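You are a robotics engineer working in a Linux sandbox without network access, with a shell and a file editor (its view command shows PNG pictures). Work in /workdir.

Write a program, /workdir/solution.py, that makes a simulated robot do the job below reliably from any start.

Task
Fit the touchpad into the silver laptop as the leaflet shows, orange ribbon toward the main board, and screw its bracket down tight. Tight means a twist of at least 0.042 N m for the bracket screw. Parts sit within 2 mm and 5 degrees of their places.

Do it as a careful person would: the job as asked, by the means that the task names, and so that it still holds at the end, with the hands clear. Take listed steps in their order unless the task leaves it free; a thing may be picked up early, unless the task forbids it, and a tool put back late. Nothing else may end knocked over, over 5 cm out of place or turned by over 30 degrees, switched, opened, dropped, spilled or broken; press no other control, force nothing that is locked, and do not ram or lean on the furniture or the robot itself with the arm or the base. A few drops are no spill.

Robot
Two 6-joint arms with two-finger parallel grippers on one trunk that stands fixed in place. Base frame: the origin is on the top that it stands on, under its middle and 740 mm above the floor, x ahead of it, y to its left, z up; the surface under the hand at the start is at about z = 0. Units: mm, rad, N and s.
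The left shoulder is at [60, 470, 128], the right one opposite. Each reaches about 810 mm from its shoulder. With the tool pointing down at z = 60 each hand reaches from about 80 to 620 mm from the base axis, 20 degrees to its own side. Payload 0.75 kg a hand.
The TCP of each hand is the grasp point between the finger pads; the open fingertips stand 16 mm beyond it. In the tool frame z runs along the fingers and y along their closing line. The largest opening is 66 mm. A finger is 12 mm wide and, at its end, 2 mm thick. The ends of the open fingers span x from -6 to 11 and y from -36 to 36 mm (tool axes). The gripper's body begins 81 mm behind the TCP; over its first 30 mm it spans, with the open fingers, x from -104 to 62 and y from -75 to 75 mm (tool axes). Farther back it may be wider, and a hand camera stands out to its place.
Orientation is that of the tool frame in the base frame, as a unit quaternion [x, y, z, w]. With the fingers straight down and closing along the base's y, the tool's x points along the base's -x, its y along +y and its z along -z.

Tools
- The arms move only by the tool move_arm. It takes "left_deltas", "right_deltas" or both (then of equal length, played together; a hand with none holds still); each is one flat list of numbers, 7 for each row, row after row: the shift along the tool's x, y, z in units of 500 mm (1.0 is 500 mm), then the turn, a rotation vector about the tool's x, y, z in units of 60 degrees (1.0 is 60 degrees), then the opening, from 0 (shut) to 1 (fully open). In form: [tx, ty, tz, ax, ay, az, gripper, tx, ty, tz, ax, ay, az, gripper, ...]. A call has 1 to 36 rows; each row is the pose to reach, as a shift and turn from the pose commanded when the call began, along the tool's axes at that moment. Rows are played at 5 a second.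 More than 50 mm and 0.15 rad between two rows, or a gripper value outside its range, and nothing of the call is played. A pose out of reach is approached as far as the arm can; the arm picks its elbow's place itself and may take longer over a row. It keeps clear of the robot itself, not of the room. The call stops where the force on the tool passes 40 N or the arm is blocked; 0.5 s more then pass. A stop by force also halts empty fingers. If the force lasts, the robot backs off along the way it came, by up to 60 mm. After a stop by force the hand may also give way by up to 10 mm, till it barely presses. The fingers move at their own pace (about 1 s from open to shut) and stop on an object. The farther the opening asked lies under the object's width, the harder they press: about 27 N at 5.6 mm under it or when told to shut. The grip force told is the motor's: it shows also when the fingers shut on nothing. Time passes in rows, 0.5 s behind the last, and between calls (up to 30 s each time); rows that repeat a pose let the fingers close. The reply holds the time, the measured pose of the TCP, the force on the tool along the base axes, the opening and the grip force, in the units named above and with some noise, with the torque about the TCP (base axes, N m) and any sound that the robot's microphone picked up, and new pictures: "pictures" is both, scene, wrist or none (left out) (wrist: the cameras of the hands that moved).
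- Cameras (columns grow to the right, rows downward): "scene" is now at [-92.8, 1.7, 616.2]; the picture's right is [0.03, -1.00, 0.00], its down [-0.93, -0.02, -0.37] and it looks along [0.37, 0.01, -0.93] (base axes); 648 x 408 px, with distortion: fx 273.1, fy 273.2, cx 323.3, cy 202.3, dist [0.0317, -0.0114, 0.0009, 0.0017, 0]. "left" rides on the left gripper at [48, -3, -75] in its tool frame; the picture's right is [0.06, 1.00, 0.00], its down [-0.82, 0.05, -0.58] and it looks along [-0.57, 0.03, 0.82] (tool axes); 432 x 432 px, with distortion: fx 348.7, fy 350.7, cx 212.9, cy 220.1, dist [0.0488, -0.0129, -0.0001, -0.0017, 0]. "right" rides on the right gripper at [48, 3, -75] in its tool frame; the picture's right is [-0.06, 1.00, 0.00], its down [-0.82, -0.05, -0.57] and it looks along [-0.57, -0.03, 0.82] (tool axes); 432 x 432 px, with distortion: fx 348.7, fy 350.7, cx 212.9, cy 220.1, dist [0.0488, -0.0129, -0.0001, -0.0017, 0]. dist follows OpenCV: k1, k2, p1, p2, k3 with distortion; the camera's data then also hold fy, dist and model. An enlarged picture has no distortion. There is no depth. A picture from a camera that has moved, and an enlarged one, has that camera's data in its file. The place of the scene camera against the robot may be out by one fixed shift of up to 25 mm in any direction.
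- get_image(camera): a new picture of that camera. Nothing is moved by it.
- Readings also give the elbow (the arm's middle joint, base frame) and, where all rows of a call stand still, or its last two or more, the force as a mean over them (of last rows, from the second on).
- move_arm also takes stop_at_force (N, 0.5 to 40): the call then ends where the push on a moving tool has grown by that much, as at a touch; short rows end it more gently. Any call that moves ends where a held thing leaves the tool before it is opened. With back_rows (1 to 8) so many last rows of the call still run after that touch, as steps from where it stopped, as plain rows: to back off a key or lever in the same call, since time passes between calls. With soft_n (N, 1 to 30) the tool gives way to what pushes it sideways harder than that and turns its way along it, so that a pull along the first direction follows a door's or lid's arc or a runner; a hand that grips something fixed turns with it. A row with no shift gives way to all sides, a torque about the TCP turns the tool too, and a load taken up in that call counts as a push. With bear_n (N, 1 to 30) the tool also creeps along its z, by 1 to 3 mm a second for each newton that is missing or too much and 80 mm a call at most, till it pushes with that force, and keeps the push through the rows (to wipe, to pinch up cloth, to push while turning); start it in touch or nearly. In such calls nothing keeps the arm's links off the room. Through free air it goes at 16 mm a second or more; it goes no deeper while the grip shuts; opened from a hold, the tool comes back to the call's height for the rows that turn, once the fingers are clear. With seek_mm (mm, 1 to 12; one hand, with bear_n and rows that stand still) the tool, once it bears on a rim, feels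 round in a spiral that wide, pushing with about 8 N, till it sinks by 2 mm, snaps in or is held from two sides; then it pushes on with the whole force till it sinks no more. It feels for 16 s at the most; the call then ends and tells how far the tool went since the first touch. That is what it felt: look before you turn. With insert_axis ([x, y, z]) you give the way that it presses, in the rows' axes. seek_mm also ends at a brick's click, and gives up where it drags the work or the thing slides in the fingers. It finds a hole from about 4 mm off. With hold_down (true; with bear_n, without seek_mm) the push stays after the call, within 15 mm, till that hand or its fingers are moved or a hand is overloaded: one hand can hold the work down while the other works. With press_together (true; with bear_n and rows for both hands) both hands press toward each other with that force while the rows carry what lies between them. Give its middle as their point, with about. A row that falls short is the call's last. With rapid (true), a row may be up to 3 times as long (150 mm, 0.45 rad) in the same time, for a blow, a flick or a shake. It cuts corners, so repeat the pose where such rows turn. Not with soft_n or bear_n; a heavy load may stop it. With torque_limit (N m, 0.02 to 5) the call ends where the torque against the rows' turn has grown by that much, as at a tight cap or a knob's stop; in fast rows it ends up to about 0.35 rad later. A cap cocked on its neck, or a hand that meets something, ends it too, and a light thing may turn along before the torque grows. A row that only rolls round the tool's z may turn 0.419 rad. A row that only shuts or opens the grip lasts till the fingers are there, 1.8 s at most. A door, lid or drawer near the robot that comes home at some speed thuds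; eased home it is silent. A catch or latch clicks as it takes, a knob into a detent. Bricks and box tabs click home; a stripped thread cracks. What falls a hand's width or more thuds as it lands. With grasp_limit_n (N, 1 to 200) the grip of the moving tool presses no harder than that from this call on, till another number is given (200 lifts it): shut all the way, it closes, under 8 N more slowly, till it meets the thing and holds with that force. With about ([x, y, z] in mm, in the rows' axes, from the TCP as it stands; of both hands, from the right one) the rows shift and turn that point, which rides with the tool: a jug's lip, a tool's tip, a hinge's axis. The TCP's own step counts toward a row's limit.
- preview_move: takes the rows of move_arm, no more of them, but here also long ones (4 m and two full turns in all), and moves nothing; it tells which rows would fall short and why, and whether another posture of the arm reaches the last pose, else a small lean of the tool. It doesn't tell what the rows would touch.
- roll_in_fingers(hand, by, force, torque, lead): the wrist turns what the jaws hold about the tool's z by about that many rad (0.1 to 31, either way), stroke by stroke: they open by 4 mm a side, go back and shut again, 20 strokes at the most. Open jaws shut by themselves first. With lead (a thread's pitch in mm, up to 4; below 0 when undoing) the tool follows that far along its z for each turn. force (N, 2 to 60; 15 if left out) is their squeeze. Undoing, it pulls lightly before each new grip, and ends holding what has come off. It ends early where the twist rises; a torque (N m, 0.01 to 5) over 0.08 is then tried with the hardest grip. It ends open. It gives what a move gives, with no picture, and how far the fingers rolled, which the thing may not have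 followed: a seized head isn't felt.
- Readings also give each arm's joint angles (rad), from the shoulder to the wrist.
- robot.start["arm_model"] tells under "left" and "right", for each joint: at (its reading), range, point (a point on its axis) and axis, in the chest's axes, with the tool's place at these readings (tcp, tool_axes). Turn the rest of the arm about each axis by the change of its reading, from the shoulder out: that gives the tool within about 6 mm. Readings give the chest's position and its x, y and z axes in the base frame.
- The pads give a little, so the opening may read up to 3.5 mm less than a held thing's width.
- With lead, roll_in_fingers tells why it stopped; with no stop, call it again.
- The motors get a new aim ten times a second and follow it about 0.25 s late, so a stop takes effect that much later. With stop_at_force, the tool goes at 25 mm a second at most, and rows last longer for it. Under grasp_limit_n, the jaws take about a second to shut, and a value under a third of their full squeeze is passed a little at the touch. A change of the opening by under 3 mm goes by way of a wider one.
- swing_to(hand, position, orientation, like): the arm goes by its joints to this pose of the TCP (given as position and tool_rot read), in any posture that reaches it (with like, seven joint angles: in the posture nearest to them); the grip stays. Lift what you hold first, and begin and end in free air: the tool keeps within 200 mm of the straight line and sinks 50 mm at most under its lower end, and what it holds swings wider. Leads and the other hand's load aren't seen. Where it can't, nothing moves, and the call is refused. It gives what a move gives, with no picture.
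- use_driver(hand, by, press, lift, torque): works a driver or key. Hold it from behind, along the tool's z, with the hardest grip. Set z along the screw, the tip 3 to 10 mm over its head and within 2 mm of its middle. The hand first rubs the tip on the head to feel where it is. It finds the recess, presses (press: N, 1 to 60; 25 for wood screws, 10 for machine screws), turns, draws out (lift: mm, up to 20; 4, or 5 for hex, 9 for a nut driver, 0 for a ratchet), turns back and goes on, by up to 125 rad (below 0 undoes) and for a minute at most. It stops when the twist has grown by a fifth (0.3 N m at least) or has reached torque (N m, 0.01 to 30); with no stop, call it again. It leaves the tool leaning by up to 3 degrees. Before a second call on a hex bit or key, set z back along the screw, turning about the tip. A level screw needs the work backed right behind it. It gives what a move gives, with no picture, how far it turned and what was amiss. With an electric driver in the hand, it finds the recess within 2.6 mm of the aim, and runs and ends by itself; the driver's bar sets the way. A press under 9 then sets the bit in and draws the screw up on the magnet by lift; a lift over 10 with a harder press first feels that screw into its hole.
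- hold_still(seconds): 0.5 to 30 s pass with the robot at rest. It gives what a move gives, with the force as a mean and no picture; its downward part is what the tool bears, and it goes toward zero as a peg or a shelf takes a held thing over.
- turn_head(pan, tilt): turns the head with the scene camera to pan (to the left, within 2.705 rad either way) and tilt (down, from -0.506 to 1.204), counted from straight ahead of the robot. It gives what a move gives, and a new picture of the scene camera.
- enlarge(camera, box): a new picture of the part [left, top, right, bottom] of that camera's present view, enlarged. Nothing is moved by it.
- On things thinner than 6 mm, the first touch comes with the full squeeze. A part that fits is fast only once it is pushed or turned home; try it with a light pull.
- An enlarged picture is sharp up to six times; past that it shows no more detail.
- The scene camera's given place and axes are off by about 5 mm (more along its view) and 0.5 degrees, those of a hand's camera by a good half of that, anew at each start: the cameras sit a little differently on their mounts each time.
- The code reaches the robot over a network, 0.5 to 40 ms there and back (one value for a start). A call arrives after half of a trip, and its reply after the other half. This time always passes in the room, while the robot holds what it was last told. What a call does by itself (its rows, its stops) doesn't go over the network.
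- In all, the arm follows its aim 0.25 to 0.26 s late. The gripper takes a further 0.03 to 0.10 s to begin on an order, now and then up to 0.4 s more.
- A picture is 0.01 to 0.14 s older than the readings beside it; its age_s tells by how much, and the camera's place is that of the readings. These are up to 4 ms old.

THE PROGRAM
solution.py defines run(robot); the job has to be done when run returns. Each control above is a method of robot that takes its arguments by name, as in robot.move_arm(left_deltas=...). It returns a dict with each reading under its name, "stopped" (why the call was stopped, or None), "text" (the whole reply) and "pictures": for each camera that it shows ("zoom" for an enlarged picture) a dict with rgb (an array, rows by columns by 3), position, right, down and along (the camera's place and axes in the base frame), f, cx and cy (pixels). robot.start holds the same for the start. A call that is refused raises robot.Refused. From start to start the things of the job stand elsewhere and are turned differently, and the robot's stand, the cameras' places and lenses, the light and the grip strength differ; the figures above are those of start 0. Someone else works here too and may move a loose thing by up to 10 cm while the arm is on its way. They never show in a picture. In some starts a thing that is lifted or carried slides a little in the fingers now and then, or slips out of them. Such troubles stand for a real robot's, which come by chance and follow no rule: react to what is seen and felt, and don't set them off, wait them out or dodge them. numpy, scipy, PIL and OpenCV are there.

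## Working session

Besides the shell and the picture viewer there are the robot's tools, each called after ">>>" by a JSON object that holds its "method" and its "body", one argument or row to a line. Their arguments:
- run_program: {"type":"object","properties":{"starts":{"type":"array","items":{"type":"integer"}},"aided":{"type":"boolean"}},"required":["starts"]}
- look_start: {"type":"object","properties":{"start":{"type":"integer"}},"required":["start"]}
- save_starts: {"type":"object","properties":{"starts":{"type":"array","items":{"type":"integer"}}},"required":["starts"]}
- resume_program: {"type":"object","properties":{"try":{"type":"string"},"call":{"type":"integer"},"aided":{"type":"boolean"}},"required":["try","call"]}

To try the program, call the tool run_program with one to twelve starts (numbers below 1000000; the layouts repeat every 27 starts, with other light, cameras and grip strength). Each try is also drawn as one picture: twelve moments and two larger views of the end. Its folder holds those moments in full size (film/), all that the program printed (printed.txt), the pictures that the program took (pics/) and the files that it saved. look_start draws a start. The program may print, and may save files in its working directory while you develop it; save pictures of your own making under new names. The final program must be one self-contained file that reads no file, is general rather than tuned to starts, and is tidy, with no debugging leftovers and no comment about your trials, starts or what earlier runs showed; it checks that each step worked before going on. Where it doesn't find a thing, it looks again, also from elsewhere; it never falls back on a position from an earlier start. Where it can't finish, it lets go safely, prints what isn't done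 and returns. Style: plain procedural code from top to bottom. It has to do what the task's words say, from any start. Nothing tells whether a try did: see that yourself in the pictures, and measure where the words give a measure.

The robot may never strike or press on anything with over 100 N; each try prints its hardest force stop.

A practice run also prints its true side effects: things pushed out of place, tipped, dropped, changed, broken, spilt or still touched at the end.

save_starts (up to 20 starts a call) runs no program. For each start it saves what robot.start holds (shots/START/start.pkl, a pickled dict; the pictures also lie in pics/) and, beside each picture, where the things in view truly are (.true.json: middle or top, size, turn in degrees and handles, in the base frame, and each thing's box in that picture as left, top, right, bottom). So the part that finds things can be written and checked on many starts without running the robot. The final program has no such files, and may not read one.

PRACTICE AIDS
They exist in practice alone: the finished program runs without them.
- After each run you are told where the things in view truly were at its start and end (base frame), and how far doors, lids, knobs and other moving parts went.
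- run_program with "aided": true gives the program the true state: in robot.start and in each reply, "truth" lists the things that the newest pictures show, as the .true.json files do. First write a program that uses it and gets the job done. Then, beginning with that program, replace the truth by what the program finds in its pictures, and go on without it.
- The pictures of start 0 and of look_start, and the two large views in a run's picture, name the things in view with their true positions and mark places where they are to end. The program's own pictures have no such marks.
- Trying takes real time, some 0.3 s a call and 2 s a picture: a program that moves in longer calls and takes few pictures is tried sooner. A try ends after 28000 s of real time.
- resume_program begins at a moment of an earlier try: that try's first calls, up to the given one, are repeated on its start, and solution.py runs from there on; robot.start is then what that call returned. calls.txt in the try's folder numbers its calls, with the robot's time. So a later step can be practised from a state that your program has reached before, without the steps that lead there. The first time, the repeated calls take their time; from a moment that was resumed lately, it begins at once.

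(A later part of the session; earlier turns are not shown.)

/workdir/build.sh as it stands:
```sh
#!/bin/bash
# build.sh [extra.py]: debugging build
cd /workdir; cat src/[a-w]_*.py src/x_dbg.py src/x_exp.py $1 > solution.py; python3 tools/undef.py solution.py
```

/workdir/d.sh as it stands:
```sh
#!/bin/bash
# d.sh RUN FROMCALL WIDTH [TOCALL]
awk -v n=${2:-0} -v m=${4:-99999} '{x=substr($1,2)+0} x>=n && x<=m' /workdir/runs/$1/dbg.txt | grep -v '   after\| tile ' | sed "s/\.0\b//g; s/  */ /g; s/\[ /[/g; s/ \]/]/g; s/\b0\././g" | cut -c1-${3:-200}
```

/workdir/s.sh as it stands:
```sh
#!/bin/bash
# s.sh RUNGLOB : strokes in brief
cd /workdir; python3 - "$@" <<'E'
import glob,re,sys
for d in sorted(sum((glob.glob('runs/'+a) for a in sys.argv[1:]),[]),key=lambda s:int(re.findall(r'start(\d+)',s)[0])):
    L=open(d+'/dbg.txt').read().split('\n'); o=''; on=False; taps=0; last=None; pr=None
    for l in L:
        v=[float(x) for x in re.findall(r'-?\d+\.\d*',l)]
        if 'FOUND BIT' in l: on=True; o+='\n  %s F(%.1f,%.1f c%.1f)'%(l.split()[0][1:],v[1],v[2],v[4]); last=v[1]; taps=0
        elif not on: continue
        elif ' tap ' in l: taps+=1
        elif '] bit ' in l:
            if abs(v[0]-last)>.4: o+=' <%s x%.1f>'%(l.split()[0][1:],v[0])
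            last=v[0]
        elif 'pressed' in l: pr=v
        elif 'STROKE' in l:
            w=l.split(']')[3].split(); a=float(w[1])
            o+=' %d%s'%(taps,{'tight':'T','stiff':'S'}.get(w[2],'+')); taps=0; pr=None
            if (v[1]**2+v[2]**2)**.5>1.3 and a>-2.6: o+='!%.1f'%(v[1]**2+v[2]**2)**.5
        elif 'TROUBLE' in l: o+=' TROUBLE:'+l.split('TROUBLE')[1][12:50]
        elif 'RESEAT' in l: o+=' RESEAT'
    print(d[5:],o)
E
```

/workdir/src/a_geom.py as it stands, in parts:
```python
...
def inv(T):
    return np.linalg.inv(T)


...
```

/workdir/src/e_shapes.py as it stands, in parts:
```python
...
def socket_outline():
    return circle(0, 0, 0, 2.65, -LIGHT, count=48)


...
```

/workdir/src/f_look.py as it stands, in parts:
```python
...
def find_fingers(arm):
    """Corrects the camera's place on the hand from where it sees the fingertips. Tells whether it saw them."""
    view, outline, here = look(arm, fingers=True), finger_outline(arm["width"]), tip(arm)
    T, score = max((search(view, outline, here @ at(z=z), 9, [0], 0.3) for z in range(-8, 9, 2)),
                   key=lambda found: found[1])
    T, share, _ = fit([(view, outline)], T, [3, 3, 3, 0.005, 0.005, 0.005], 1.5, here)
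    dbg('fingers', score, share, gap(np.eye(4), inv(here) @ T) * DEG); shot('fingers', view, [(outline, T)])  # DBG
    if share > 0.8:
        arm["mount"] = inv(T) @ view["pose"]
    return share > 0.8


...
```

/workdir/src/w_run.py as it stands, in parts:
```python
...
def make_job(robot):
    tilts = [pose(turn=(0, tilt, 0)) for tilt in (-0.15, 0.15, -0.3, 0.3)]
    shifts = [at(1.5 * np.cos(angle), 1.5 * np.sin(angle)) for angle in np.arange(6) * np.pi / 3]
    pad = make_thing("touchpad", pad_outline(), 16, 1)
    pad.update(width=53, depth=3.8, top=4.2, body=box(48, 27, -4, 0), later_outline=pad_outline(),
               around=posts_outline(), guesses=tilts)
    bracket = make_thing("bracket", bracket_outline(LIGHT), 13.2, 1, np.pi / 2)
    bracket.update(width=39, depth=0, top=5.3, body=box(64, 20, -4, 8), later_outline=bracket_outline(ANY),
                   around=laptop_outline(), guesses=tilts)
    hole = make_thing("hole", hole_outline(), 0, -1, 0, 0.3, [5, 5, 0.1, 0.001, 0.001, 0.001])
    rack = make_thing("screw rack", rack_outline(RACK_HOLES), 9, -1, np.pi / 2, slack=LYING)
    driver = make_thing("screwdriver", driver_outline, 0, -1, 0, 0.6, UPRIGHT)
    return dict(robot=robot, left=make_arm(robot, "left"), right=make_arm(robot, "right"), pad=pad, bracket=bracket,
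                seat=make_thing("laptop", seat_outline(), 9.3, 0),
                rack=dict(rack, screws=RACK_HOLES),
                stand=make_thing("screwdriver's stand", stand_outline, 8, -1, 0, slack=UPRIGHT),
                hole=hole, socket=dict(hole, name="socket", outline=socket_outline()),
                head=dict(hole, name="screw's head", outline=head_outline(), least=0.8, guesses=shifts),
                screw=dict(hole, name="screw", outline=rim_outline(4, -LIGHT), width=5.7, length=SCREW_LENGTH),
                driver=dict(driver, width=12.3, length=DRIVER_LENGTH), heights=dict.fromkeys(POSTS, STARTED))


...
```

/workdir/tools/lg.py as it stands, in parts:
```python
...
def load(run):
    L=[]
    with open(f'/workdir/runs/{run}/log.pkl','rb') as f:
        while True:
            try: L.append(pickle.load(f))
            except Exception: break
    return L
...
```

View /tmp/a.png

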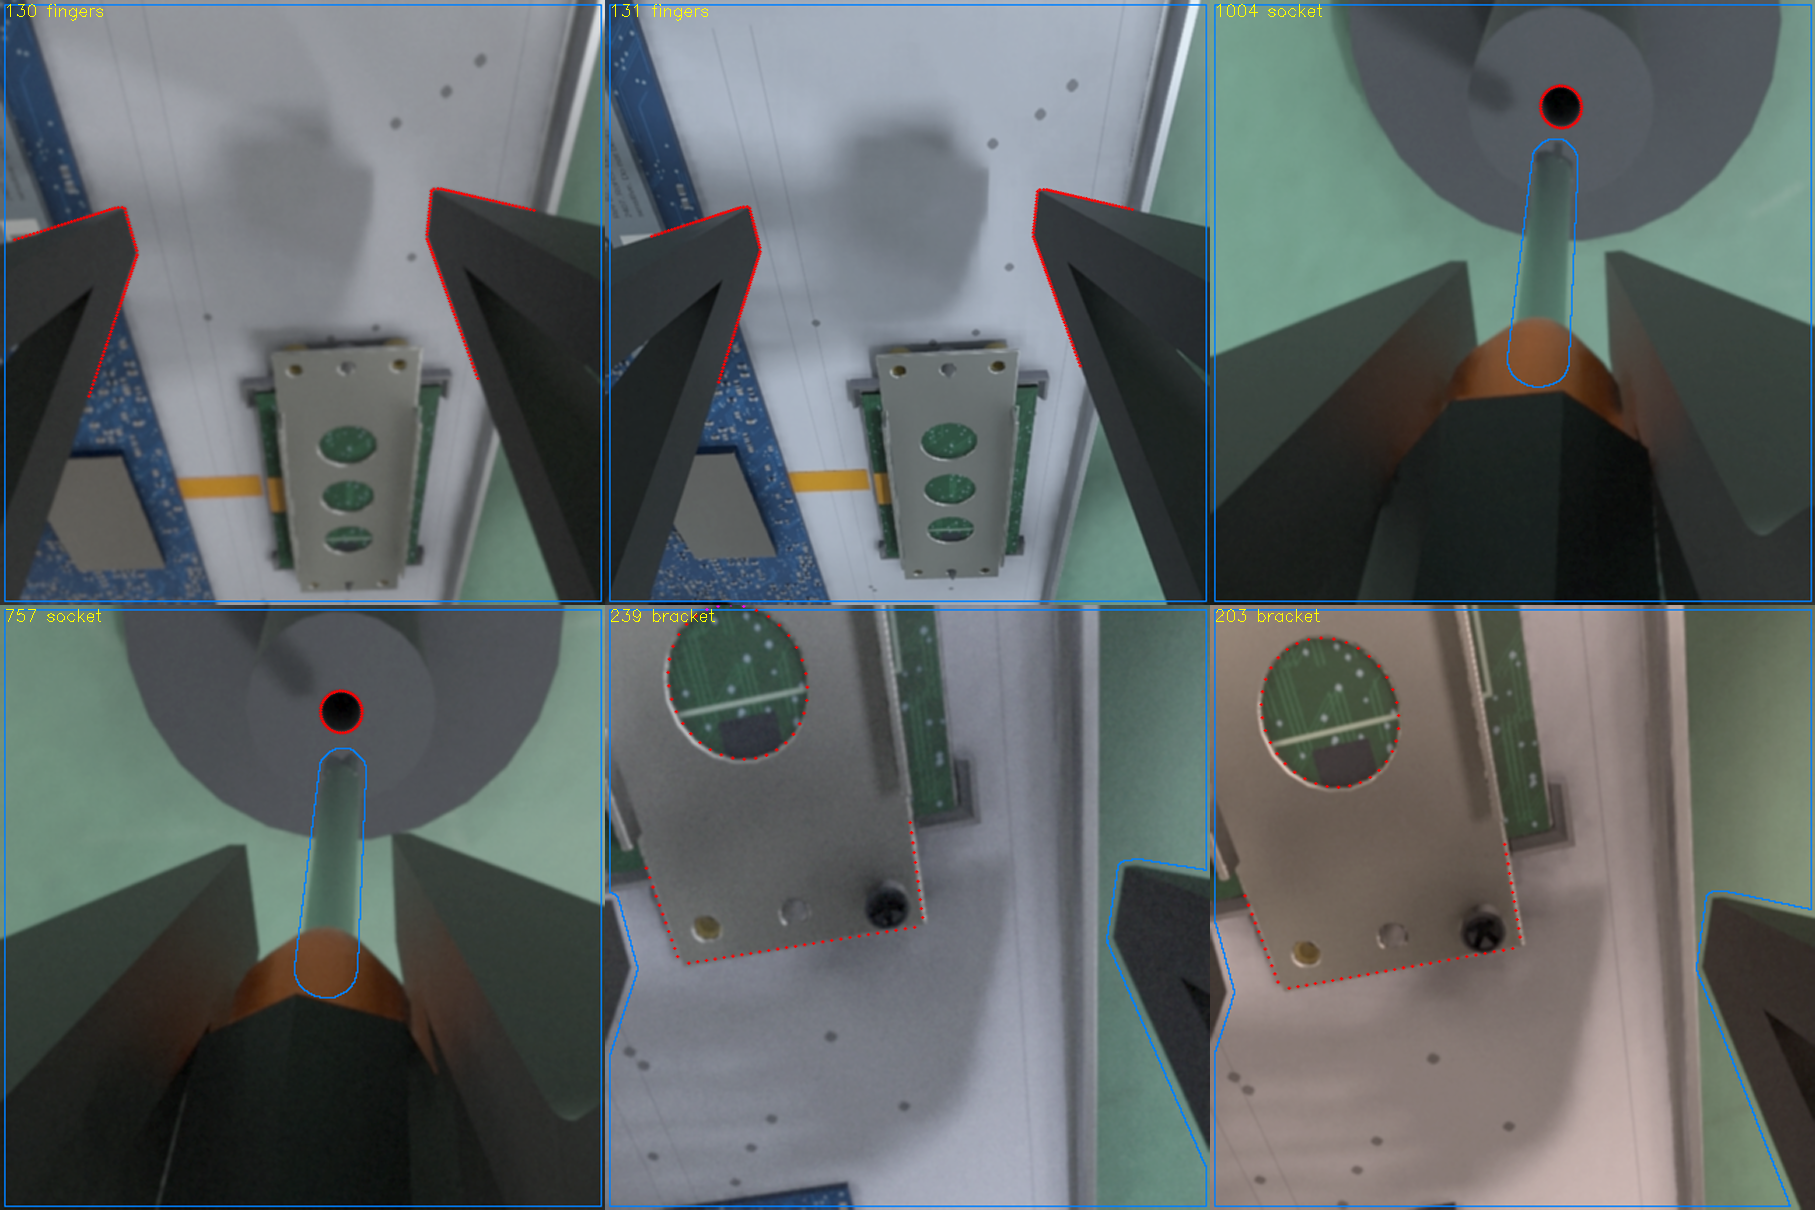

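```bash
cd /workdir; python3 - <<'E'
from tools.ed import *
sub('f_look.py','''    if share > 0.8:
        arm["mount"] = inv(T) @ view["pose"]
    return share > 0.8''','''    if share > 0.72:
        arm["mount"] = inv(T) @ view["pose"]
    return share > 0.72''')
sub('w_run.py','outline=socket_outline()),','outline=socket_outline(), least=0.5),')
E
./build.sh
```

```text
(no output)
```

>>> {"method": "run_program", "body": {
  "starts": [87,81,92,93,94,95,96,97,98,99,100,101],
  "aided": true
}}

```text
start 87: the program ran to its end; ended at 1195 s after 855 calls; force stops 0; side effects: none; picture: runs/082_start87/film.png
truly, at the start (base frame, mm): green touchpad middle [129.0, 315.0, 14.0], turned -88.0 degrees; touchpad bracket middle [39.0, 317.0, 16.0], turned -93.0 degrees; small screwdriver middle [231.0, -271.0, 76.0], turned -111.0 degrees; leaflet middle [479.0, -70.0, 133.0], turned -91.0 degrees; silver laptop middle [208.0, 30.0, 10.0], turned -90.0 degrees; screwdriver stand middle [231.0, -270.0, 23.0], turned -111.0 degrees; duct tape middle [530.0, -390.0, 24.0], turned -90.0 degrees; parts board middle [84.0, 316.0, 6.0], turned -91.0 degrees; screw rack middle [39.0, -210.0, 7.0], turned -94.0 degrees; mug middle [520.0, 430.0, 48.0], turned 60.0 degrees; blue drive carton middle [250.0, -560.0, 9.0], turned -95.0 degrees
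truly, at the end (base frame, mm): green touchpad middle [139.0, 32.0, 11.0], turned -90.0 degrees; touchpad bracket middle [139.0, 31.0, 18.0], turned -90.0 degrees; small screwdriver middle [230.0, -271.0, 76.0], turned -105.0 degrees; screwdriver stand middle [231.0, -270.0, 23.0], turned -111.0 degrees; parts board middle [84.0, 316.0, 6.0], turned -91.0 degrees; mug middle [520.0, 430.0, 48.0], turned 60.0 degrees; leaflet middle [479.0, -70.0, 133.0], turned -91.0 degrees; screw rack middle [38.0, -210.0, 7.0], turned -94.0 degrees; duct tape middle [530.0, -390.0, 24.0], turned -90.0 degrees; blue drive carton middle [250.0, -560.0, 9.0], turned -95.0 degrees; silver laptop middle [208.0, 31.0, 10.0], turned -90.0 degrees; green memory carton middle [110.0, -570.0, 9.0], turned -86.0 degrees
truly, parts that move: flat brown box left lid wing turns from 90 (shut) to 0 (open) degrees: 0 at the start, 0 to 0 on the way, 0 at the end
A screw is tight: the wrist bears a twist of 0.10 N m.
A screw is tight: the wrist bears a twist of 0.09 N m.
A screw is tight: the wrist bears a twist of 0.10 N m.
A screw is tight: the wrist bears a twist of 0.11 N m.
The touchpad and its bracket are in, and the four screws are tight.

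start 81: the program ran to its end; ended at 1408 s after 980 calls; force stops 0; side effects: none; picture: runs/082_start81/film.png
truly, at the start (base frame, mm): green touchpad middle [277.0, 342.0, 14.0], turned -103.0 degrees; touchpad bracket middle [190.0, 367.0, 16.0], turned -108.0 degrees; small screwdriver middle [325.0, -286.0, 76.0], turned -85.0 degrees; leaflet middle [497.0, 49.0, 133.0], turned -97.0 degrees; screwdriver stand middle [324.0, -285.0, 23.0], turned -85.0 degrees; silver laptop middle [208.0, 30.0, 10.0], turned -90.0 degrees; duct tape middle [530.0, -390.0, 24.0], turned -90.0 degrees; parts board middle [234.0, 354.0, 6.0], turned -106.0 degrees; mug middle [520.0, 430.0, 48.0], turned 60.0 degrees; screw rack middle [14.0, -237.0, 7.0], turned -77.0 degrees; blue drive carton middle [250.0, -560.0, 9.0], turned -95.0 degrees
truly, at the end (base frame, mm): green touchpad middle [139.0, 28.0, 11.0], turned -90.0 degrees; touchpad bracket middle [139.0, 27.0, 18.0], turned -90.0 degrees; small screwdriver middle [325.0, -283.0, 76.0], turned -76.0 degrees; screwdriver stand middle [325.0, -285.0, 23.0], turned -86.0 degrees; parts board middle [234.0, 354.0, 6.0], turned -106.0 degrees; mug middle [520.0, 430.0, 48.0], turned 60.0 degrees; duct tape middle [530.0, -390.0, 24.0], turned -90.0 degrees; leaflet middle [497.0, 49.0, 133.0], turned -97.0 degrees; blue drive carton middle [250.0, -560.0, 9.0], turned -95.0 degrees; screw rack middle [14.0, -236.0, 7.0], turned -77.0 degrees; silver laptop middle [208.0, 28.0, 10.0], turned -90.0 degrees; green memory carton middle [110.0, -570.0, 9.0], turned -86.0 degrees
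truly, parts that move: flat brown box left lid wing turns from 90 (shut) to 0 (open) degrees: 0 at the start, 0 to 0 on the way, 0 at the end
Trouble: the bit came out of the screw's head.
Trouble: the screwdriver slid in the fingers.
A screw is tight: the wrist bears a twist of 0.08 N m.
A screw is tight: the wrist bears a twist of 0.13 N m.
A screw is tight: the wrist bears a twist of 0.11 N m.
A screw is tight: the wrist bears a twist of 0.12 N m.
The touchpad and its bracket are in, and the four screws are tight.

start 92: the program ran to its end; ended at 1560 s after 1088 calls; force stops 0; side effects: none; picture: runs/082_start92/film.png
truly, at the start (base frame, mm): green touchpad middle [280.0, 360.0, 14.0], turned -52.0 degrees; touchpad bracket middle [206.0, 308.0, 16.0], turned -57.0 degrees; leaflet middle [468.0, -51.0, 133.0], turned -87.0 degrees; small screwdriver middle [305.0, -241.0, 76.0], turned -86.0 degrees; silver laptop middle [208.0, 30.0, 10.0], turned -90.0 degrees; screwdriver stand middle [304.0, -240.0, 23.0], turned -86.0 degrees; parts board middle [243.0, 334.0, 6.0], turned -55.0 degrees; screw rack middle [22.0, -252.0, 7.0], turned -63.0 degrees; duct tape middle [530.0, -390.0, 24.0], turned -90.0 degrees; mug middle [520.0, 430.0, 48.0], turned 60.0 degrees
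truly, at the end (base frame, mm): green touchpad middle [138.0, 28.0, 11.0], turned -90.0 degrees; touchpad bracket middle [138.0, 28.0, 18.0], turned -90.0 degrees; small screwdriver middle [304.0, -239.0, 76.0], turned -70.0 degrees; screwdriver stand middle [305.0, -240.0, 23.0], turned -87.0 degrees; parts board middle [243.0, 334.0, 6.0], turned -55.0 degrees; mug middle [520.0, 430.0, 48.0], turned 60.0 degrees; duct tape middle [530.0, -390.0, 24.0], turned -90.0 degrees; blue drive carton middle [250.0, -560.0, 9.0], turned -95.0 degrees; leaflet middle [468.0, -51.0, 133.0], turned -87.0 degrees; silver laptop middle [207.0, 29.0, 10.0], turned -89.0 degrees; screw rack middle [22.0, -252.0, 7.0], turned -63.0 degrees; green memory carton middle [110.0, -570.0, 9.0], turned -86.0 degrees
truly, parts that move: flat brown box left front ear turns from 90 (shut) to 0 (open) degrees: -0 at the start, -0 to -0 on the way, -0 at the end; flat brown box left side turns from 90 (shut) to 0 (open) degrees: 0 at the start, 0 to 0 on the way, 0 at the end; flat brown box left back ear turns from 90 (shut) to 0 (open) degrees: 0 at the start, 0 to 0 on the way, 0 at the end
Trouble: the bit did not go into the screw's head.
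Trouble: the screwdriver slid in the fingers.
Trouble: the bit came out of the screw's head.
A screw is tight: the wrist bears a twist of 0.09 N m.
Trouble: the bit came out of the screw's head.
A screw is tight: the wrist bears a twist of 0.10 N m.
A screw is tight: the wrist bears a twist of 0.12 N m.
A screw is tight: the wrist bears a twist of 0.10 N m.
A screw is tight: the wrist bears a twist of 0.11 N m.
The touchpad and its bracket are in, and the four screws are tight.

start 93: the program ran to its end; ended at 1261 s after 928 calls; force stops 0; side effects: none; picture: runs/082_start93/film.png
truly, at the start (base frame, mm): green touchpad middle [304.0, 349.0, 14.0], turned -111.0 degrees; touchpad bracket middle [222.0, 386.0, 16.0], turned -116.0 degrees; leaflet middle [466.0, -65.0, 133.0], turned -88.0 degrees; small screwdriver middle [213.0, -288.0, 76.0], turned -100.0 degrees; silver laptop middle [208.0, 30.0, 10.0], turned -90.0 degrees; screwdriver stand middle [212.0, -287.0, 23.0], turned -100.0 degrees; duct tape middle [530.0, -390.0, 24.0], turned -90.0 degrees; screw rack middle [100.0, -294.0, 7.0], turned -113.0 degrees; blue drive carton middle [250.0, -560.0, 9.0], turned -95.0 degrees; parts board middle [263.0, 367.0, 6.0], turned -114.0 degrees
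truly, at the end (base frame, mm): green touchpad middle [140.0, 30.0, 11.0], turned -90.0 degrees; touchpad bracket middle [139.0, 29.0, 18.0], turned -90.0 degrees; small screwdriver middle [212.0, -286.0, 76.0], turned -103.0 degrees; screwdriver stand middle [212.0, -287.0, 23.0], turned -100.0 degrees; parts board middle [263.0, 367.0, 6.0], turned -114.0 degrees; screw rack middle [101.0, -292.0, 7.0], turned -114.0 degrees; mug middle [520.0, 430.0, 48.0], turned 60.0 degrees; leaflet middle [466.0, -65.0, 133.0], turned -88.0 degrees; blue drive carton middle [250.0, -560.0, 9.0], turned -95.0 degrees; duct tape middle [530.0, -390.0, 24.0], turned -90.0 degrees; silver laptop middle [208.0, 30.0, 10.0], turned -90.0 degrees; green memory carton middle [110.0, -570.0, 9.0], turned -86.0 degrees
truly, parts that move: flat brown box left side turns from 90 (shut) to 0 (open) degrees: 0 at the start, 0 to 0 on the way, 0 at the end; flat brown box left front ear turns from 90 (shut) to 0 (open) degrees: -0 at the start, -0 to -0 on the way, -0 at the end; flat brown box left back ear turns from 90 (shut) to 0 (open) degrees: 0 at the start, 0 to 0 on the way, 0 at the end; flat brown box left lid wing turns from 90 (shut) to 0 (open) degrees: 0 at the start, 0 to 0 on the way, 0 at the end
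Trouble: the touchpad slipped out of the fingers.
Trouble: the touchpad came down beside its place.
A screw is tight: the wrist bears a twist of 0.11 N m.
A screw is tight: the wrist bears a twist of 0.11 N m.
A screw is tight: the wrist bears a twist of 0.11 N m.
A screw is tight: the wrist bears a twist of 0.08 N m.
The touchpad and its bracket are in, and the four screws are tight.

start 94: the program ran to its end; ended at 1179 s after 837 calls; force stops 0; side effects: none; picture: runs/082_start94/film.png
truly, at the start (base frame, mm): green touchpad middle [286.0, 302.0, 14.0], turned -106.0 degrees; touchpad bracket middle [202.0, 332.0, 16.0], turned -111.0 degrees; small screwdriver middle [255.0, -228.0, 76.0], turned -93.0 degrees; leaflet middle [486.0, -61.0, 133.0], turned -93.0 degrees; silver laptop middle [208.0, 30.0, 10.0], turned -90.0 degrees; screwdriver stand middle [254.0, -227.0, 23.0], turned -93.0 degrees; parts board middle [244.0, 317.0, 6.0], turned -109.0 degrees; duct tape middle [530.0, -390.0, 24.0], turned -90.0 degrees; screw rack middle [95.0, -284.0, 7.0], turned -84.0 degrees; blue drive carton middle [250.0, -560.0, 9.0], turned -95.0 degrees; mug middle [520.0, 430.0, 48.0], turned 60.0 degrees
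truly, at the end (base frame, mm): green touchpad middle [139.0, 29.0, 11.0], turned -90.0 degrees; touchpad bracket middle [139.0, 29.0, 18.0], turned -90.0 degrees; small screwdriver middle [254.0, -227.0, 76.0], turned -94.0 degrees; parts board middle [244.0, 317.0, 6.0], turned -109.0 degrees; screwdriver stand middle [254.0, -227.0, 23.0], turned -93.0 degrees; screw rack middle [95.0, -285.0, 7.0], turned -84.0 degrees; mug middle [520.0, 430.0, 48.0], turned 60.0 degrees; duct tape middle [530.0, -390.0, 24.0], turned -90.0 degrees; blue drive carton middle [250.0, -560.0, 9.0], turned -95.0 degrees; leaflet middle [486.0, -61.0, 133.0], turned -93.0 degrees; silver laptop middle [208.0, 30.0, 10.0], turned -90.0 degrees; green memory carton middle [110.0, -570.0, 9.0], turned -86.0 degrees
truly, parts that move: flat brown box left side turns from 90 (shut) to 0 (open) degrees: 0 at the start, 0 to 0 on the way, 0 at the end; flat brown box left back ear turns from 90 (shut) to 0 (open) degrees: 0 at the start, 0 to 0 on the way, 0 at the end; flat brown box left lid wing turns from 90 (shut) to 0 (open) degrees: 0 at the start, 0 to 0 on the way, 0 at the end
A screw is tight: the wrist bears a twist of 0.10 N m.
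A screw is tight: the wrist bears a twist of 0.08 N m.
A screw is tight: the wrist bears a twist of 0.13 N m.
Trouble: the screwdriver slid in the fingers.
A screw is tight: the wrist bears a twist of 0.11 N m.
The touchpad and its bracket are in, and the four screws are tight.

start 95: the program ran to its end; ended at 1214 s after 840 calls; force stops 0; side effects: none; picture: runs/082_start95/film.png
truly, at the start (base frame, mm): green touchpad middle [222.0, 318.0, 14.0], turned -84.0 degrees; touchpad bracket middle [132.0, 313.0, 16.0], turned -89.0 degrees; small screwdriver middle [266.0, -218.0, 76.0], turned -57.0 degrees; silver laptop middle [208.0, 30.0, 10.0], turned -90.0 degrees; leaflet middle [481.0, -36.0, 133.0], turned -88.0 degrees; screwdriver stand middle [265.0, -218.0, 23.0], turned -57.0 degrees; screw rack middle [154.0, -303.0, 7.0], turned -86.0 degrees; duct tape middle [530.0, -390.0, 24.0], turned -90.0 degrees; parts board middle [177.0, 316.0, 6.0], turned -87.0 degrees; blue drive carton middle [250.0, -560.0, 9.0], turned -95.0 degrees
truly, at the end (base frame, mm): green touchpad middle [139.0, 28.0, 11.0], turned -90.0 degrees; touchpad bracket middle [139.0, 28.0, 18.0], turned -90.0 degrees; small screwdriver middle [266.0, -218.0, 76.0], turned -56.0 degrees; screwdriver stand middle [265.0, -218.0, 23.0], turned -57.0 degrees; parts board middle [177.0, 316.0, 6.0], turned -87.0 degrees; screw rack middle [154.0, -302.0, 7.0], turned -86.0 degrees; mug middle [520.0, 430.0, 48.0], turned 60.0 degrees; duct tape middle [530.0, -390.0, 24.0], turned -90.0 degrees; leaflet middle [481.0, -36.0, 133.0], turned -88.0 degrees; blue drive carton middle [250.0, -560.0, 9.0], turned -95.0 degrees; silver laptop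 middle [208.0, 29.0, 10.0], turned -90.0 degrees; green memory carton middle [110.0, -570.0, 9.0], turned -86.0 degrees
truly, parts that move: flat brown box left side turns from 90 (shut) to 0 (open) degrees: 0 at the start, 0 to 0 on the way, 0 at the end; flat brown box left back ear turns from 90 (shut) to 0 (open) degrees: 0 at the start, 0 to 0 on the way, 0 at the end; flat brown box left front ear turns from 90 (shut) to 0 (open) degrees: -0 at the start, -0 to -0 on the way, -0 at the end; flat brown box left lid wing turns from 90 (shut) to 0 (open) degrees: 0 at the start, 0 to 0 on the way, 0 at the end
A screw is tight: the wrist bears a twist of 0.09 N m.
A screw is tight: the wrist bears a twist of 0.12 N m.
A screw is tight: the wrist bears a twist of 0.11 N m.
A screw is tight: the wrist bears a twist of 0.13 N m.
The touchpad and its bracket are in, and the four screws are tight.

start 96: the program ran to its end; ended at 1472 s after 1070 calls; force stops 0; side effects: none; picture: runs/082_start96/film.png
truly, at the start (base frame, mm): green touchpad middle [286.0, 352.0, 14.0], turned -82.0 degrees; touchpad bracket middle [196.0, 344.0, 16.0], turned -87.0 degrees; small screwdriver middle [238.0, -279.0, 76.0], turned -127.0 degrees; leaflet middle [471.0, -53.0, 133.0], turned -91.0 degrees; screwdriver stand middle [238.0, -278.0, 23.0], turned -127.0 degrees; silver laptop middle [208.0, 30.0, 10.0], turned -90.0 degrees; duct tape middle [530.0, -390.0, 24.0], turned -90.0 degrees; screw rack middle [120.0, -258.0, 7.0], turned -74.0 degrees; parts board middle [241.0, 348.0, 6.0], turned -85.0 degrees; mug middle [520.0, 430.0, 48.0], turned 60.0 degrees; blue drive carton middle [250.0, -560.0, 9.0], turned -95.0 degrees
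truly, at the end (base frame, mm): green touchpad middle [139.0, 27.0, 11.0], turned -90.0 degrees; touchpad bracket middle [139.0, 27.0, 18.0], turned -90.0 degrees; small screwdriver middle [239.0, -274.0, 76.0], turned -126.0 degrees; screwdriver stand middle [239.0, -275.0, 23.0], turned -127.0 degrees; parts board middle [241.0, 348.0, 6.0], turned -85.0 degrees; screw rack middle [120.0, -257.0, 7.0], turned -74.0 degrees; mug middle [520.0, 430.0, 48.0], turned 60.0 degrees; leaflet middle [471.0, -53.0, 133.0], turned -91.0 degrees; duct tape middle [530.0, -390.0, 24.0], turned -90.0 degrees; blue drive carton middle [250.0, -560.0, 9.0], turned -95.0 degrees; silver laptop middle [208.0, 28.0, 10.0], turned -90.0 degrees; green memory carton middle [110.0, -570.0, 9.0], turned -86.0 degrees
truly, parts that move: flat brown box left side turns from 90 (shut) to 0 (open) degrees: 0 at the start, 0 to 0 on the way, 0 at the end; flat brown box left front ear turns from 90 (shut) to 0 (open) degrees: -0 at the start, -0 to -0 on the way, -0 at the end; flat brown box left back ear turns from 90 (shut) to 0 (open) degrees: 0 at the start, 0 to 0 on the way, 0 at the end; flat brown box left lid wing turns from 90 (shut) to 0 (open) degrees: 0 at the start, 0 to 0 on the way, 0 at the end
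A screw is tight: the wrist bears a twist of 0.09 N m.
A screw is tight: the wrist bears a twist of 0.11 N m.
A screw is tight: the wrist bears a twist of 0.14 N m.
Trouble: the screwdriver slid in the fingers.
A screw is tight: the wrist bears a twist of 0.08 N m.
The touchpad and its bracket are in, and the four screws are tight.

start 97: the program ran to its end; ended at 1220 s after 858 calls; force stops 0; side effects: none; picture: runs/082_start97/film.png
truly, at the start (base frame, mm): green touchpad middle [251.0, 326.0, 14.0], turned -73.0 degrees; touchpad bracket middle [164.0, 304.0, 16.0], turned -78.0 degrees; small screwdriver middle [303.0, -205.0, 76.0], turned -81.0 degrees; leaflet middle [485.0, 39.0, 133.0], turned -85.0 degrees; screwdriver stand middle [302.0, -204.0, 23.0], turned -81.0 degrees; silver laptop middle [208.0, 30.0, 10.0], turned -90.0 degrees; screw rack middle [171.0, -243.0, 7.0], turned -85.0 degrees; duct tape middle [530.0, -390.0, 24.0], turned -90.0 degrees; parts board middle [207.0, 315.0, 6.0], turned -76.0 degrees; mug middle [520.0, 430.0, 48.0], turned 60.0 degrees; blue drive carton middle [250.0, -560.0, 9.0], turned -95.0 degrees
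truly, at the end (base frame, mm): green touchpad middle [138.0, 28.0, 11.0], turned -89.0 degrees; touchpad bracket middle [137.0, 28.0, 18.0], turned -90.0 degrees; small screwdriver middle [303.0, -204.0, 76.0], turned -83.0 degrees; screwdriver stand middle [302.0, -204.0, 23.0], turned -81.0 degrees; parts board middle [207.0, 315.0, 6.0], turned -76.0 degrees; screw rack middle [172.0, -242.0, 7.0], turned -84.0 degrees; mug middle [520.0, 430.0, 48.0], turned 60.0 degrees; duct tape middle [530.0, -390.0, 24.0], turned -90.0 degrees; blue drive carton middle [250.0, -560.0, 9.0], turned -95.0 degrees; leaflet middle [485.0, 39.0, 133.0], turned -85.0 degrees; silver laptop middle [207.0, 29.0, 10.0], turned -89.0 degrees; green memory carton middle [110.0, -570.0, 9.0], turned -86.0 degrees
truly, parts that move: flat brown box left side turns from 90 (shut) to 0 (open) degrees: 0 at the start, 0 to 0 on the way, 0 at the end; flat brown box left back ear turns from 90 (shut) to 0 (open) degrees: 0 at the start, 0 to 0 on the way, 0 at the end; flat brown box left front ear turns from 90 (shut) to 0 (open) degrees: -0 at the start, -0 to -0 on the way, -0 at the end
Trouble: the screw did not go down to its thread.
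A screw is tight: the wrist bears a twist of 0.09 N m.
A screw is tight: the wrist bears a twist of 0.11 N m.
A screw is tight: the wrist bears a twist of 0.09 N m.
A screw is tight: the wrist bears a twist of 0.13 N m.
The touchpad and its bracket are in, and the four screws are tight.

start 98: the program ran to its end; ended at 1241 s after 903 calls; force stops 0; side effects: none; picture: runs/082_start98/film.png
truly, at the start (base frame, mm): green touchpad middle [162.0, 310.0, 14.0], turned -83.0 degrees; touchpad bracket middle [72.0, 303.0, 16.0], turned -88.0 degrees; leaflet middle [454.0, 59.0, 133.0], turned -91.0 degrees; silver laptop middle [208.0, 30.0, 10.0], turned -90.0 degrees; small screwdriver middle [317.0, -268.0, 76.0], turned -66.0 degrees; screwdriver stand middle [316.0, -268.0, 23.0], turned -66.0 degrees; parts board middle [117.0, 306.0, 6.0], turned -86.0 degrees; screw rack middle [28.0, -129.0, 7.0], turned -117.0 degrees; mug middle [520.0, 430.0, 48.0], turned 60.0 degrees; duct tape middle [530.0, -390.0, 24.0], turned -90.0 degrees
truly, at the end (base frame, mm): green touchpad middle [139.0, 28.0, 11.0], turned -90.0 degrees; touchpad bracket middle [139.0, 28.0, 18.0], turned -90.0 degrees; small screwdriver middle [317.0, -268.0, 76.0], turned -68.0 degrees; screwdriver stand middle [316.0, -268.0, 23.0], turned -66.0 degrees; parts board middle [117.0, 306.0, 6.0], turned -86.0 degrees; mug middle [520.0, 430.0, 48.0], turned 60.0 degrees; leaflet middle [454.0, 59.0, 133.0], turned -91.0 degrees; duct tape middle [530.0, -390.0, 24.0], turned -90.0 degrees; blue drive carton middle [250.0, -560.0, 9.0], turned -95.0 degrees; silver laptop middle [208.0, 28.0, 10.0], turned -90.0 degrees; screw rack middle [28.0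, -129.0, 7.0], turned -117.0 degrees; green memory carton middle [110.0, -570.0, 9.0], turned -86.0 degrees
A screw is tight: the wrist bears a twist of 0.10 N m.
A screw is tight: the wrist bears a twist of 0.13 N m.
A screw is tight: the wrist bears a twist of 0.12 N m.
A screw is tight: the wrist bears a twist of 0.14 N m.
The touchpad and its bracket are in, and the four screws are tight.

start 99: the program ran to its end; ended at 1202 s after 843 calls; force stops 0; side effects: none; picture: runs/082_start99/film.png
truly, at the start (base frame, mm): green touchpad middle [254.0, 337.0, 14.0], turned -74.0 degrees; touchpad bracket middle [166.0, 318.0, 16.0], turned -79.0 degrees; small screwdriver middle [299.0, -267.0, 76.0], turned -97.0 degrees; leaflet middle [492.0, -45.0, 133.0], turned -87.0 degrees; screwdriver stand middle [298.0, -266.0, 23.0], turned -97.0 degrees; silver laptop middle [208.0, 30.0, 10.0], turned -90.0 degrees; screw rack middle [175.0, -215.0, 7.0], turned -95.0 degrees; parts board middle [210.0, 327.0, 6.0], turned -77.0 degrees; duct tape middle [530.0, -390.0, 24.0], turned -90.0 degrees; mug middle [520.0, 430.0, 48.0], turned 60.0 degrees
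truly, at the end (base frame, mm): green touchpad middle [139.0, 31.0, 11.0], turned -90.0 degrees; touchpad bracket middle [139.0, 31.0, 18.0], turned -90.0 degrees; small screwdriver middle [298.0, -266.0, 76.0], turned -95.0 degrees; screwdriver stand middle [298.0, -266.0, 23.0], turned -97.0 degrees; parts board middle [210.0, 327.0, 6.0], turned -77.0 degrees; screw rack middle [174.0, -215.0, 7.0], turned -96.0 degrees; mug middle [520.0, 430.0, 48.0], turned 60.0 degrees; duct tape middle [530.0, -390.0, 24.0], turned -90.0 degrees; leaflet middle [492.0, -45.0, 133.0], turned -87.0 degrees; blue drive carton middle [250.0, -560.0, 9.0], turned -95.0 degrees; silver laptop middle [208.0, 31.0, 10.0], turned -90.0 degrees; green memory carton middle [110.0, -570.0, 9.0], turned -86.0 degrees
truly, parts that move: flat brown box left side turns from 90 (shut) to 0 (open) degrees: 0 at the start, 0 to 0 on the way, 0 at the end; flat brown box left back ear turns from 90 (shut) to 0 (open) degrees: 0 at the start, 0 to 0 on the way, 0 at the end; flat brown box left lid wing turns from 90 (shut) to 0 (open) degrees: 0 at the start, 0 to 0 on the way, 0 at the end
A screw is tight: the wrist bears a twist of 0.10 N m.
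A screw is tight: the wrist bears a twist of 0.13 N m.
A screw is tight: the wrist bears a twist of 0.14 N m.
A screw is tight: the wrist bears a twist of 0.12 N m.
The touchpad and its bracket are in, and the four screws are tight.

start 100: the program ran to its end; ended at 1170 s after 838 calls; force stops 0; side effects: none; picture: runs/082_start100/film.png
truly, at the start (base frame, mm): green touchpad middle [227.0, 295.0, 14.0], turned -87.0 degrees; touchpad bracket middle [137.0, 295.0, 16.0], turned -92.0 degrees; leaflet middle [482.0, 33.0, 133.0], turned -92.0 degrees; small screwdriver middle [197.0, -251.0, 76.0], turned -95.0 degrees; silver laptop middle [208.0, 30.0, 10.0], turned -90.0 degrees; screwdriver stand middle [197.0, -250.0, 23.0], turned -95.0 degrees; parts board middle [182.0, 295.0, 6.0], turned -90.0 degrees; screw rack middle [10.0, -238.0, 7.0], turned -78.0 degrees; duct tape middle [530.0, -390.0, 24.0], turned -90.0 degrees; mug middle [520.0, 430.0, 48.0], turned 60.0 degrees
truly, at the end (base frame, mm): green touchpad middle [140.0, 32.0, 11.0], turned -90.0 degrees; touchpad bracket middle [139.0, 31.0, 18.0], turned -90.0 degrees; small screwdriver middle [196.0, -250.0, 76.0], turned -96.0 degrees; screwdriver stand middle [196.0, -251.0, 23.0], turned -96.0 degrees; parts board middle [182.0, 295.0, 6.0], turned -90.0 degrees; mug middle [520.0, 430.0, 48.0], turned 60.0 degrees; duct tape middle [530.0, -390.0, 24.0], turned -90.0 degrees; blue drive carton middle [250.0, -560.0, 9.0], turned -95.0 degrees; leaflet middle [482.0, 33.0, 133.0], turned -92.0 degrees; screw rack middle [10.0, -238.0, 7.0], turned -78.0 degrees; silver laptop middle [208.0, 31.0, 10.0], turned -90.0 degrees; green memory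 carton middle [110.0, -570.0, 9.0], turned -86.0 degrees
truly, parts that move: flat brown box left front ear turns from 90 (shut) to 0 (open) degrees: -0 at the start, -0 to -0 on the way, -0 at the end; flat brown box left side turns from 90 (shut) to 0 (open) degrees: 0 at the start, 0 to 0 on the way, 0 at the end
A screw is tight: the wrist bears a twist of 0.09 N m.
A screw is tight: the wrist bears a twist of 0.09 N m.
A screw is tight: the wrist bears a twist of 0.12 N m.
A screw is tight: the wrist bears a twist of 0.10 N m.
The touchpad and its bracket are in, and the four screws are tight.

start 101: the program ran to its end; ended at 1323 s after 966 calls; force stops 0; side effects: none; picture: runs/082_start101/film.png
truly, at the start (base frame, mm): green touchpad middle [302.0, 369.0, 14.0], turned -59.0 degrees; touchpad bracket middle [223.0, 327.0, 16.0], turned -64.0 degrees; small screwdriver middle [226.0, -237.0, 76.0], turned -93.0 degrees; leaflet middle [497.0, -32.0, 133.0], turned -82.0 degrees; silver laptop middle [208.0, 30.0, 10.0], turned -90.0 degrees; screwdriver stand middle [225.0, -236.0, 23.0], turned -93.0 degrees; parts board middle [262.0, 348.0, 6.0], turned -62.0 degrees; screw rack middle [95.0, -285.0, 7.0], turned -81.0 degrees; mug middle [520.0, 430.0, 48.0], turned 60.0 degrees; duct tape middle [530.0, -390.0, 24.0], turned -90.0 degrees
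truly, at the end (base frame, mm): green touchpad middle [138.0, 21.0, 11.0], turned -89.0 degrees; touchpad bracket middle [138.0, 21.0, 18.0], turned -89.0 degrees; small screwdriver middle [225.0, -235.0, 76.0], turned -96.0 degrees; parts board middle [263.0, 347.0, 6.0], turned -62.0 degrees; screwdriver stand middle [225.0, -236.0, 23.0], turned -93.0 degrees; screw rack middle [95.0, -284.0, 7.0], turned -81.0 degrees; mug middle [520.0, 430.0, 48.0], turned 60.0 degrees; duct tape middle [530.0, -390.0, 24.0], turned -90.0 degrees; leaflet middle [497.0, -32.0, 133.0], turned -82.0 degrees; blue drive carton middle [250.0, -560.0, 9.0], turned -95.0 degrees; silver laptop middle [207.0, 23.0, 10.0], turned -89.0 degrees; green memory carton middle [110.0, -570.0, 9.0], turned -86.0 degrees
truly, parts that move: flat brown box left front ear turns from 90 (shut) to 0 (open) degrees: -0 at the start, -0 to -0 on the way, -0 at the end; flat brown box left side turns from 90 (shut) to 0 (open) degrees: 0 at the start, 0 to 0 on the way, 0 at the end; flat brown box left back ear turns from 90 (shut) to 0 (open) degrees: 0 at the start, 0 to 0 on the way, 0 at the end; flat brown box left lid wing turns from 90 (shut) to 0 (open) degrees: 0 at the start, 0 to 0 on the way, 0 at the end
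Trouble: the touchpad slipped out of the fingers.
Trouble: the touchpad slipped out of the fingers.
Trouble: the touchpad was not seen in the fingers.
Trouble: the bracket slipped out of the fingers.
A screw is tight: the wrist bears a twist of 0.09 N m.
A screw is tight: the wrist bears a twist of 0.10 N m.
A screw is tight: the wrist bears a twist of 0.09 N m.
A screw is tight: the wrist bears a twist of 0.09 N m.
The touchpad and its bracket are in, and the four screws are tight.
```

```bash
cd /workdir; ./s.sh '082_start9[26]' 082_start101;  ./d.sh 082_start92 400 170 | grep 'twist\|STROKE\|turned\|TROUBLE\|STEP\|FOUND\|pressed' | head -70; cat > /tmp/lm.py <<'E'
import sys; sys.path.insert(0,'/workdir')
from tools.lg import *
L=load(sys.argv[1]); last=None
for l in L:
    for t in l.get('truth',[]):
        if t['name'].endswith(sys.argv[2]):
            c=([int(round(v)) for v in t['centre']],t['yaw'])
            if c!=last: print(l['n'],l['what'],c,end='; '); last=c
print()
E
python3 /tmp/lm.py 082_start101 laptop; python3 /tmp/lm.py 082_start96 stand
```

```text
082_start92 
  394 F(-1.4,0.9 c0.6) TROUBLE: the bit did not go into the screw's h <423 x0.8>
  423 F(0.9,1.7 c0.5) 12+ 2+ 1+ 2+ 2+ <483 x3.2> TROUBLE: the screwdriver slid in the fingers
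  489 F(3.2,1.8 c0.4) RESEAT <535 x-0.2> <535 x-0.7>
  535 F(-0.7,0.5 c0.8) 9+!2.0 TROUBLE: the bit came out of the screw's head
  559 F(-0.9,2.6 c0.5) 10+ 1T!2.4 TROUBLE: the bit came out of the screw's head <622 x0.8>
  622 F(0.9,4.2 c0.4) RESEAT <670 x1.5>
  670 F(1.1,1.7 c0.5) 10T!1.6 <713 x3.5>
  713 F(3.6,1.8 c0.4) RESEAT <761 x-0.3> <761 x-0.7>
  761 F(-0.7,1.1 c0.6) 8+ 1+ 1+ 1+ 2+ 1+ 1T
  859 F(-0.6,1.2 c0.5) 13+ 1+ 1+ 1+ 1+ 2+ 1T
  962 F(-0.5,1.3 c0.5) 8+ 2+ <990 x0.2> 2+ 1+ 1+ 1+ 2T <1061 x1.1>
  1061 F(1.2,1.3 c0.5)
082_start96 
  382 F(-0.9,1.2 c0.6) 9+ 2+ 2+ 1+ 1+ 1+ 1T
  495 F(-0.8,1.3 c0.6) 9+ 1+ 1+ 1+ 1+ 1+ 2T <594 x3.1>
  594 F(3.2,1.5 c0.5) RESEAT <606 x3.9> <643 x0.2>
  643 F(-0.2,0.9 c0.6) 7+ 1+ 1+ 1+ 1+ 1+ 1T <740 x3.3>
  740 F(3.4,1.3 c0.5) RESEAT <788 x4.1>
  788 F(3.8,0.4 c0.5) RESEAT <834 x1.5>
  834 F(1.2,-0.6 c0.4) 10+ 1+ 1+ 1+ 1+ 1+ <895 x3.9> TROUBLE: the screwdriver slid in the fingers
  900 F(3.9,-0.7 c0.4) RESEAT <948 x1.0>
  948 F(0.9,-0.1 c4.8) RESEAT <995 x3.8>
  995 F(3.5,0.5 c0.4) 9+ 1T
  1045 F(3.8,0.3 c0.4)
082_start101 
  517 F(-1.7,-0.2 c0.7) 7+ 1+ 1+ 2+ 1+ 1+ 1+ 1T
  624 F(-1.3,-0.1 c0.8) 7+ 2+ 1+ 1+ 1+ 1+ 1+ 3T
  732 F(-1.0,-0.0 c0.7) 7+ 1+ 1+ 1+ 1+ 1+ 1+ 1T
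  837 F(-0.7,0.1 c0.8) 9+ 1+ 5+ 1+ 2+ 1+ 2T
  941 F(-0.4,0.1 c0.7)
[417 522s] TROUBLE drive_screw the bit did not go into the screw's head
[423 528s] FOUND BIT 1 [.86 1.67 43.49] [.54 -1.49 -92.47]
[442 565s] pressed [-.29 .26 -2.41] [-.4 -3.3 8.6] .16
[443 569s] STROKE 5.95 [-.15 .27] 3.24 [-.2 -3. 8.3] .45 2.79 free .02 12.6 [125, 86, 16] y-120 t0
[443 569s] pressed [-.15 .27 -2.71] [-.2 -3. 8.3] .45
[451 582s] pressed [-.15 .32 -1.06] [-1.5 -13.7 10.] .34
[452 587s] STROKE 5.51 [-.11 .23] 3.72 [-.1 .2 10.8] .53 2.79 free .02 12.6 [125, 86, 16] y-74 t0
[452 587s] pressed [-.11 .23 -1.78] [-.1 .2 10.8] .53
[459 598s] pressed [-.51 .77 -.91] [-1.7 -10.7 8.5] .1
[460 603s] STROKE 5.06 [-.13 -.01] 2.21 [-.1 -2.5 7.9] .64 2.79 free .04 12.6 [125, 86, 15] y-30 t0
[460 603s] pressed [-.13 -.01 -2.86] [-.1 -2.5 7.9] .64
[468 616s] pressed [-.25 .42 -1.16] [-1.9 -7.9 8.8] .22
[469 621s] STROKE 4.62 [-.28 .43] 3.31 [.6 -1. 12.7] .53 2.8 free .02 12.6 [125, 86, 15] y15 t0
[469 621s] pressed [-.28 .43 -1.31] [.6 -1. 12.7] .53
[477 634s] pressed [-.4 .2 -2.52] [-2. -13.4 7.1] .28
[478 639s] STROKE 4.17 [-.26 .02] 1.22 [-2.5 -12.8 7.4] .62 2.79 free .01 12.2 [125, 86, 15] y57 t0
[478 639s] pressed [-.26 .02 -2.95] [-2.5 -12.8 7.4] .62
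[483 645s] TROUBLE drive_screw the screwdriver slid in the fingers
[489 650s] FOUND BIT 1 [3.21 1.77 43.46] [.4 -1.59 -92.47]
[535 703s] FOUND BIT 1 [-.68 .47 43.5] [.78 -.19 -92.49]
[552 733s] pressed [-.08 .95 -1.19] [.8 8.7 14.3] .4
[553 741s] STROKE 3.56 [1.39 -1.43] 1.64 [-1.3 -8.7 13.8] 1.31 .61 free .08 12.6 [125, 87, 14] y-129 t0
[553 741s] pressed [1.39 -1.43 -1.92] [-1.3 -8.7 13.8] 1.31
[554 742s] TROUBLE drive_screw the bit came out of the screw's head
[559 751s] FOUND BIT 1 [-.93 2.61 43.45] [.53 -2.29 -92.45]
[575 783s] pressed [-.52 .92 -.73] [-1.1 -8. 11.2] .26
[576 794s] STROKE 3.29 [.02 .04] 1.99 [-.9 -18.7 12.6] 1.11 .61 free .05 12.6 [125, 87, 14] y71 t0
[576 794s] pressed [.02 .04 -1.29] [-.9 -18.7 12.6] 1.11
[584 804s] pressed [-.99 .74 -1.15] [-1. -7.1 7.7] .45
[585 809s] turned -1.76 [-1. -2.9 -1.1] [125, 87, 14] y58 t0
[595 819s] twist -1.53 .068 8 [-1.2 -9.7 8.1] [125, 87, 14] y45 t0
[604 829s] twist -1.27 .081 8 [.1 -9.1 8.4] [125, 87, 14] y33 t0
[613 838s] twist -1.01 .117 8 [-.4 -9.4 6.5] [125, 87, 14] y24 t0
[613 838s] STROKE 3.05 [-1.44 1.97] -.17 [-.4 -9.4 6.5] .57 -1.01 tight .27 11.8 [125, 87, 14] y24 t0
[613 838s] pressed [-1.44 1.97 -3.22] [-.4 -9.4 6.5] .57
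[614 839s] TROUBLE drive_screw the bit came out of the screw's head
[622 846s] FOUND BIT 1 [.87 4.22 43.39] [.44 -3.89 -92.37]
[670 900s] FOUND BIT 1 [1.1 1.66 43.48] [.54 -1.47 -92.48]
[686 932s] pressed [-.25 .1 -2.53] [-1.4 4.2 16.] .79
[687 933s] turned -2.54 [-.2 -2.8 -.6] [124, 86, 14] y21 t0
[697 944s] twist -2.33 .115 8 [-1. -9.7 7.2] [124, 86, 14] y12 t0
[706 953s] twist -2.03 .175 8 [-1.2 -10.1 6.8] [124, 86, 14] y-1 t0
[706 953s] STROKE 3.19 [-1.6 -.35] .77 [-1.2 -10.1 6.8] .82 -2.03 tight .27 11.8 [124, 86, 14] y-1 t0
[706 953s] pressed [-1.6 -.35 -2.42] [-1.2 -10.1 6.8] .82
[707 954s] STEP tighten screw 2 1308
[713 959s] FOUND BIT 1 [3.65 1.75 43.44] [.36 -1.54 -92.48]
[761 1015s] FOUND BIT 1 [-.68 1.09 43.49] [.57 -.8 -92.49]
[774 1041s] pressed [.12 .23 -1.18] [-.7 -3.7 12.7] .37
[775 1044s] STROKE 5.91 [.21 .34] 4.31 [-.4 1.5 14.6] .25 2.8 free -.01 12.2 [153, -31, 16] y-138 t0
[775 1044s] pressed [.21 .34 -1.59] [-.4 1.5 14.6] .25
[782 1054s] pressed [-.46 .22 -2.53] [.4 6.5 12.3] .33
[783 1058s] STROKE 5.46 [-.37 .28] 2.53 [.5 4. 11.5] .27 2.79 free -.05 12.2 [153, -31, 16] y-106 t0
[783 1058s] pressed [-.37 .28 -2.94] [.5 4. 11.5] .27
[790 1068s] pressed [-.02 .58 -1.19] [.6 .1 11.] .37
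[791 1071s] STROKE 5.02 [-.07 .34] 3.42 [-.5 .5 12.5] .25 2.79 free .04 12.2 [153, -31, 15] y-64 t0
[791 1071s] pressed [-.07 .34 -1.6] [-.5 .5 12.5] .25
[798 1081s] pressed [-.5 .1 -2.56] [-2. -4.3 10.2] .32
[799 1087s] STROKE 4.57 [-.25 -.15] 1.62 [-1.1 -1.7 9.2] .24 2.79 free 0 12.2 [153, -31, 15] y-21 t0
[799 1087s] pressed [-.25 -.15 -2.95] [-1.1 -1.7 9.2] .24
[807 1099s] pressed [-.45 .22 -1.09] [.1 2.7 15.9] .53
[808 1103s] STROKE 4.13 [-.13 .16] 2.33 [-1.5 -1. 11.9] .27 2.79 free -.05 12.2 [153, -31, 14] y25 t0
[808 1103s] pressed [-.13 .16 -1.8] [-1.5 -1. 11.9] .27
[815 1113s] pressed [-.55 -.12 -2.57] [.2 2.7 12.] .24
[816 1116s] STROKE 3.68 [-.45 .15] .71 [.8 5.4 13.8] .26 2.79 free .04 12.2 [153, -31, 14] y79 t0
[816 1116s] pressed [-.45 .15 -2.97] [.8 5.4 13.8] .26
[823 1126s] pressed [-.45 .55 -1.24] [-.3 .8 17.] .25
[824 1132s] turned -1.52 [-.7 -4.2 -1.4] [153, -31, 14] y54 t0
[834 1142s] twist -1.28 .092 8 [-.3 -3.1 8.4] [153, -31, 14] y42 t0
[843 1151s] twist -1.02 .144 8 [.2 -.4 9.7] [152, -31, 14] y27 t0
[852 1161s] twist -.78 .121 8 [1. 2.7 14.7] [152, -31, 14] y12 t0
0 start ([208, 30, 10], -90.0); 114 move_arm ([208, 26, 10], -90.0); 174 move_arm ([207, 26, 10], -90.0); 289 move_arm ([207, 26, 10], -89.0); 359 move_arm ([207, 23, 10], -89.0); 365 move_arm ([207, 24, 10], -89.0); 368 move_arm ([207, 23, 10], -89.0); 476 move_arm ([207, 22, 10], -89.0); 754 move_arm ([207, 23, 10], -89.0); 
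0 start ([238, -278, 23], -127.0); 376 move_arm ([237, -278, 23], -127.0); 760 move_arm ([238, -278, 23], -127.0); 782 move_arm ([238, -277, 23], -127.0); 829 move_arm ([239, -276, 23], -127.0); 920 move_arm ([239, -275, 23], -127.0); 
```

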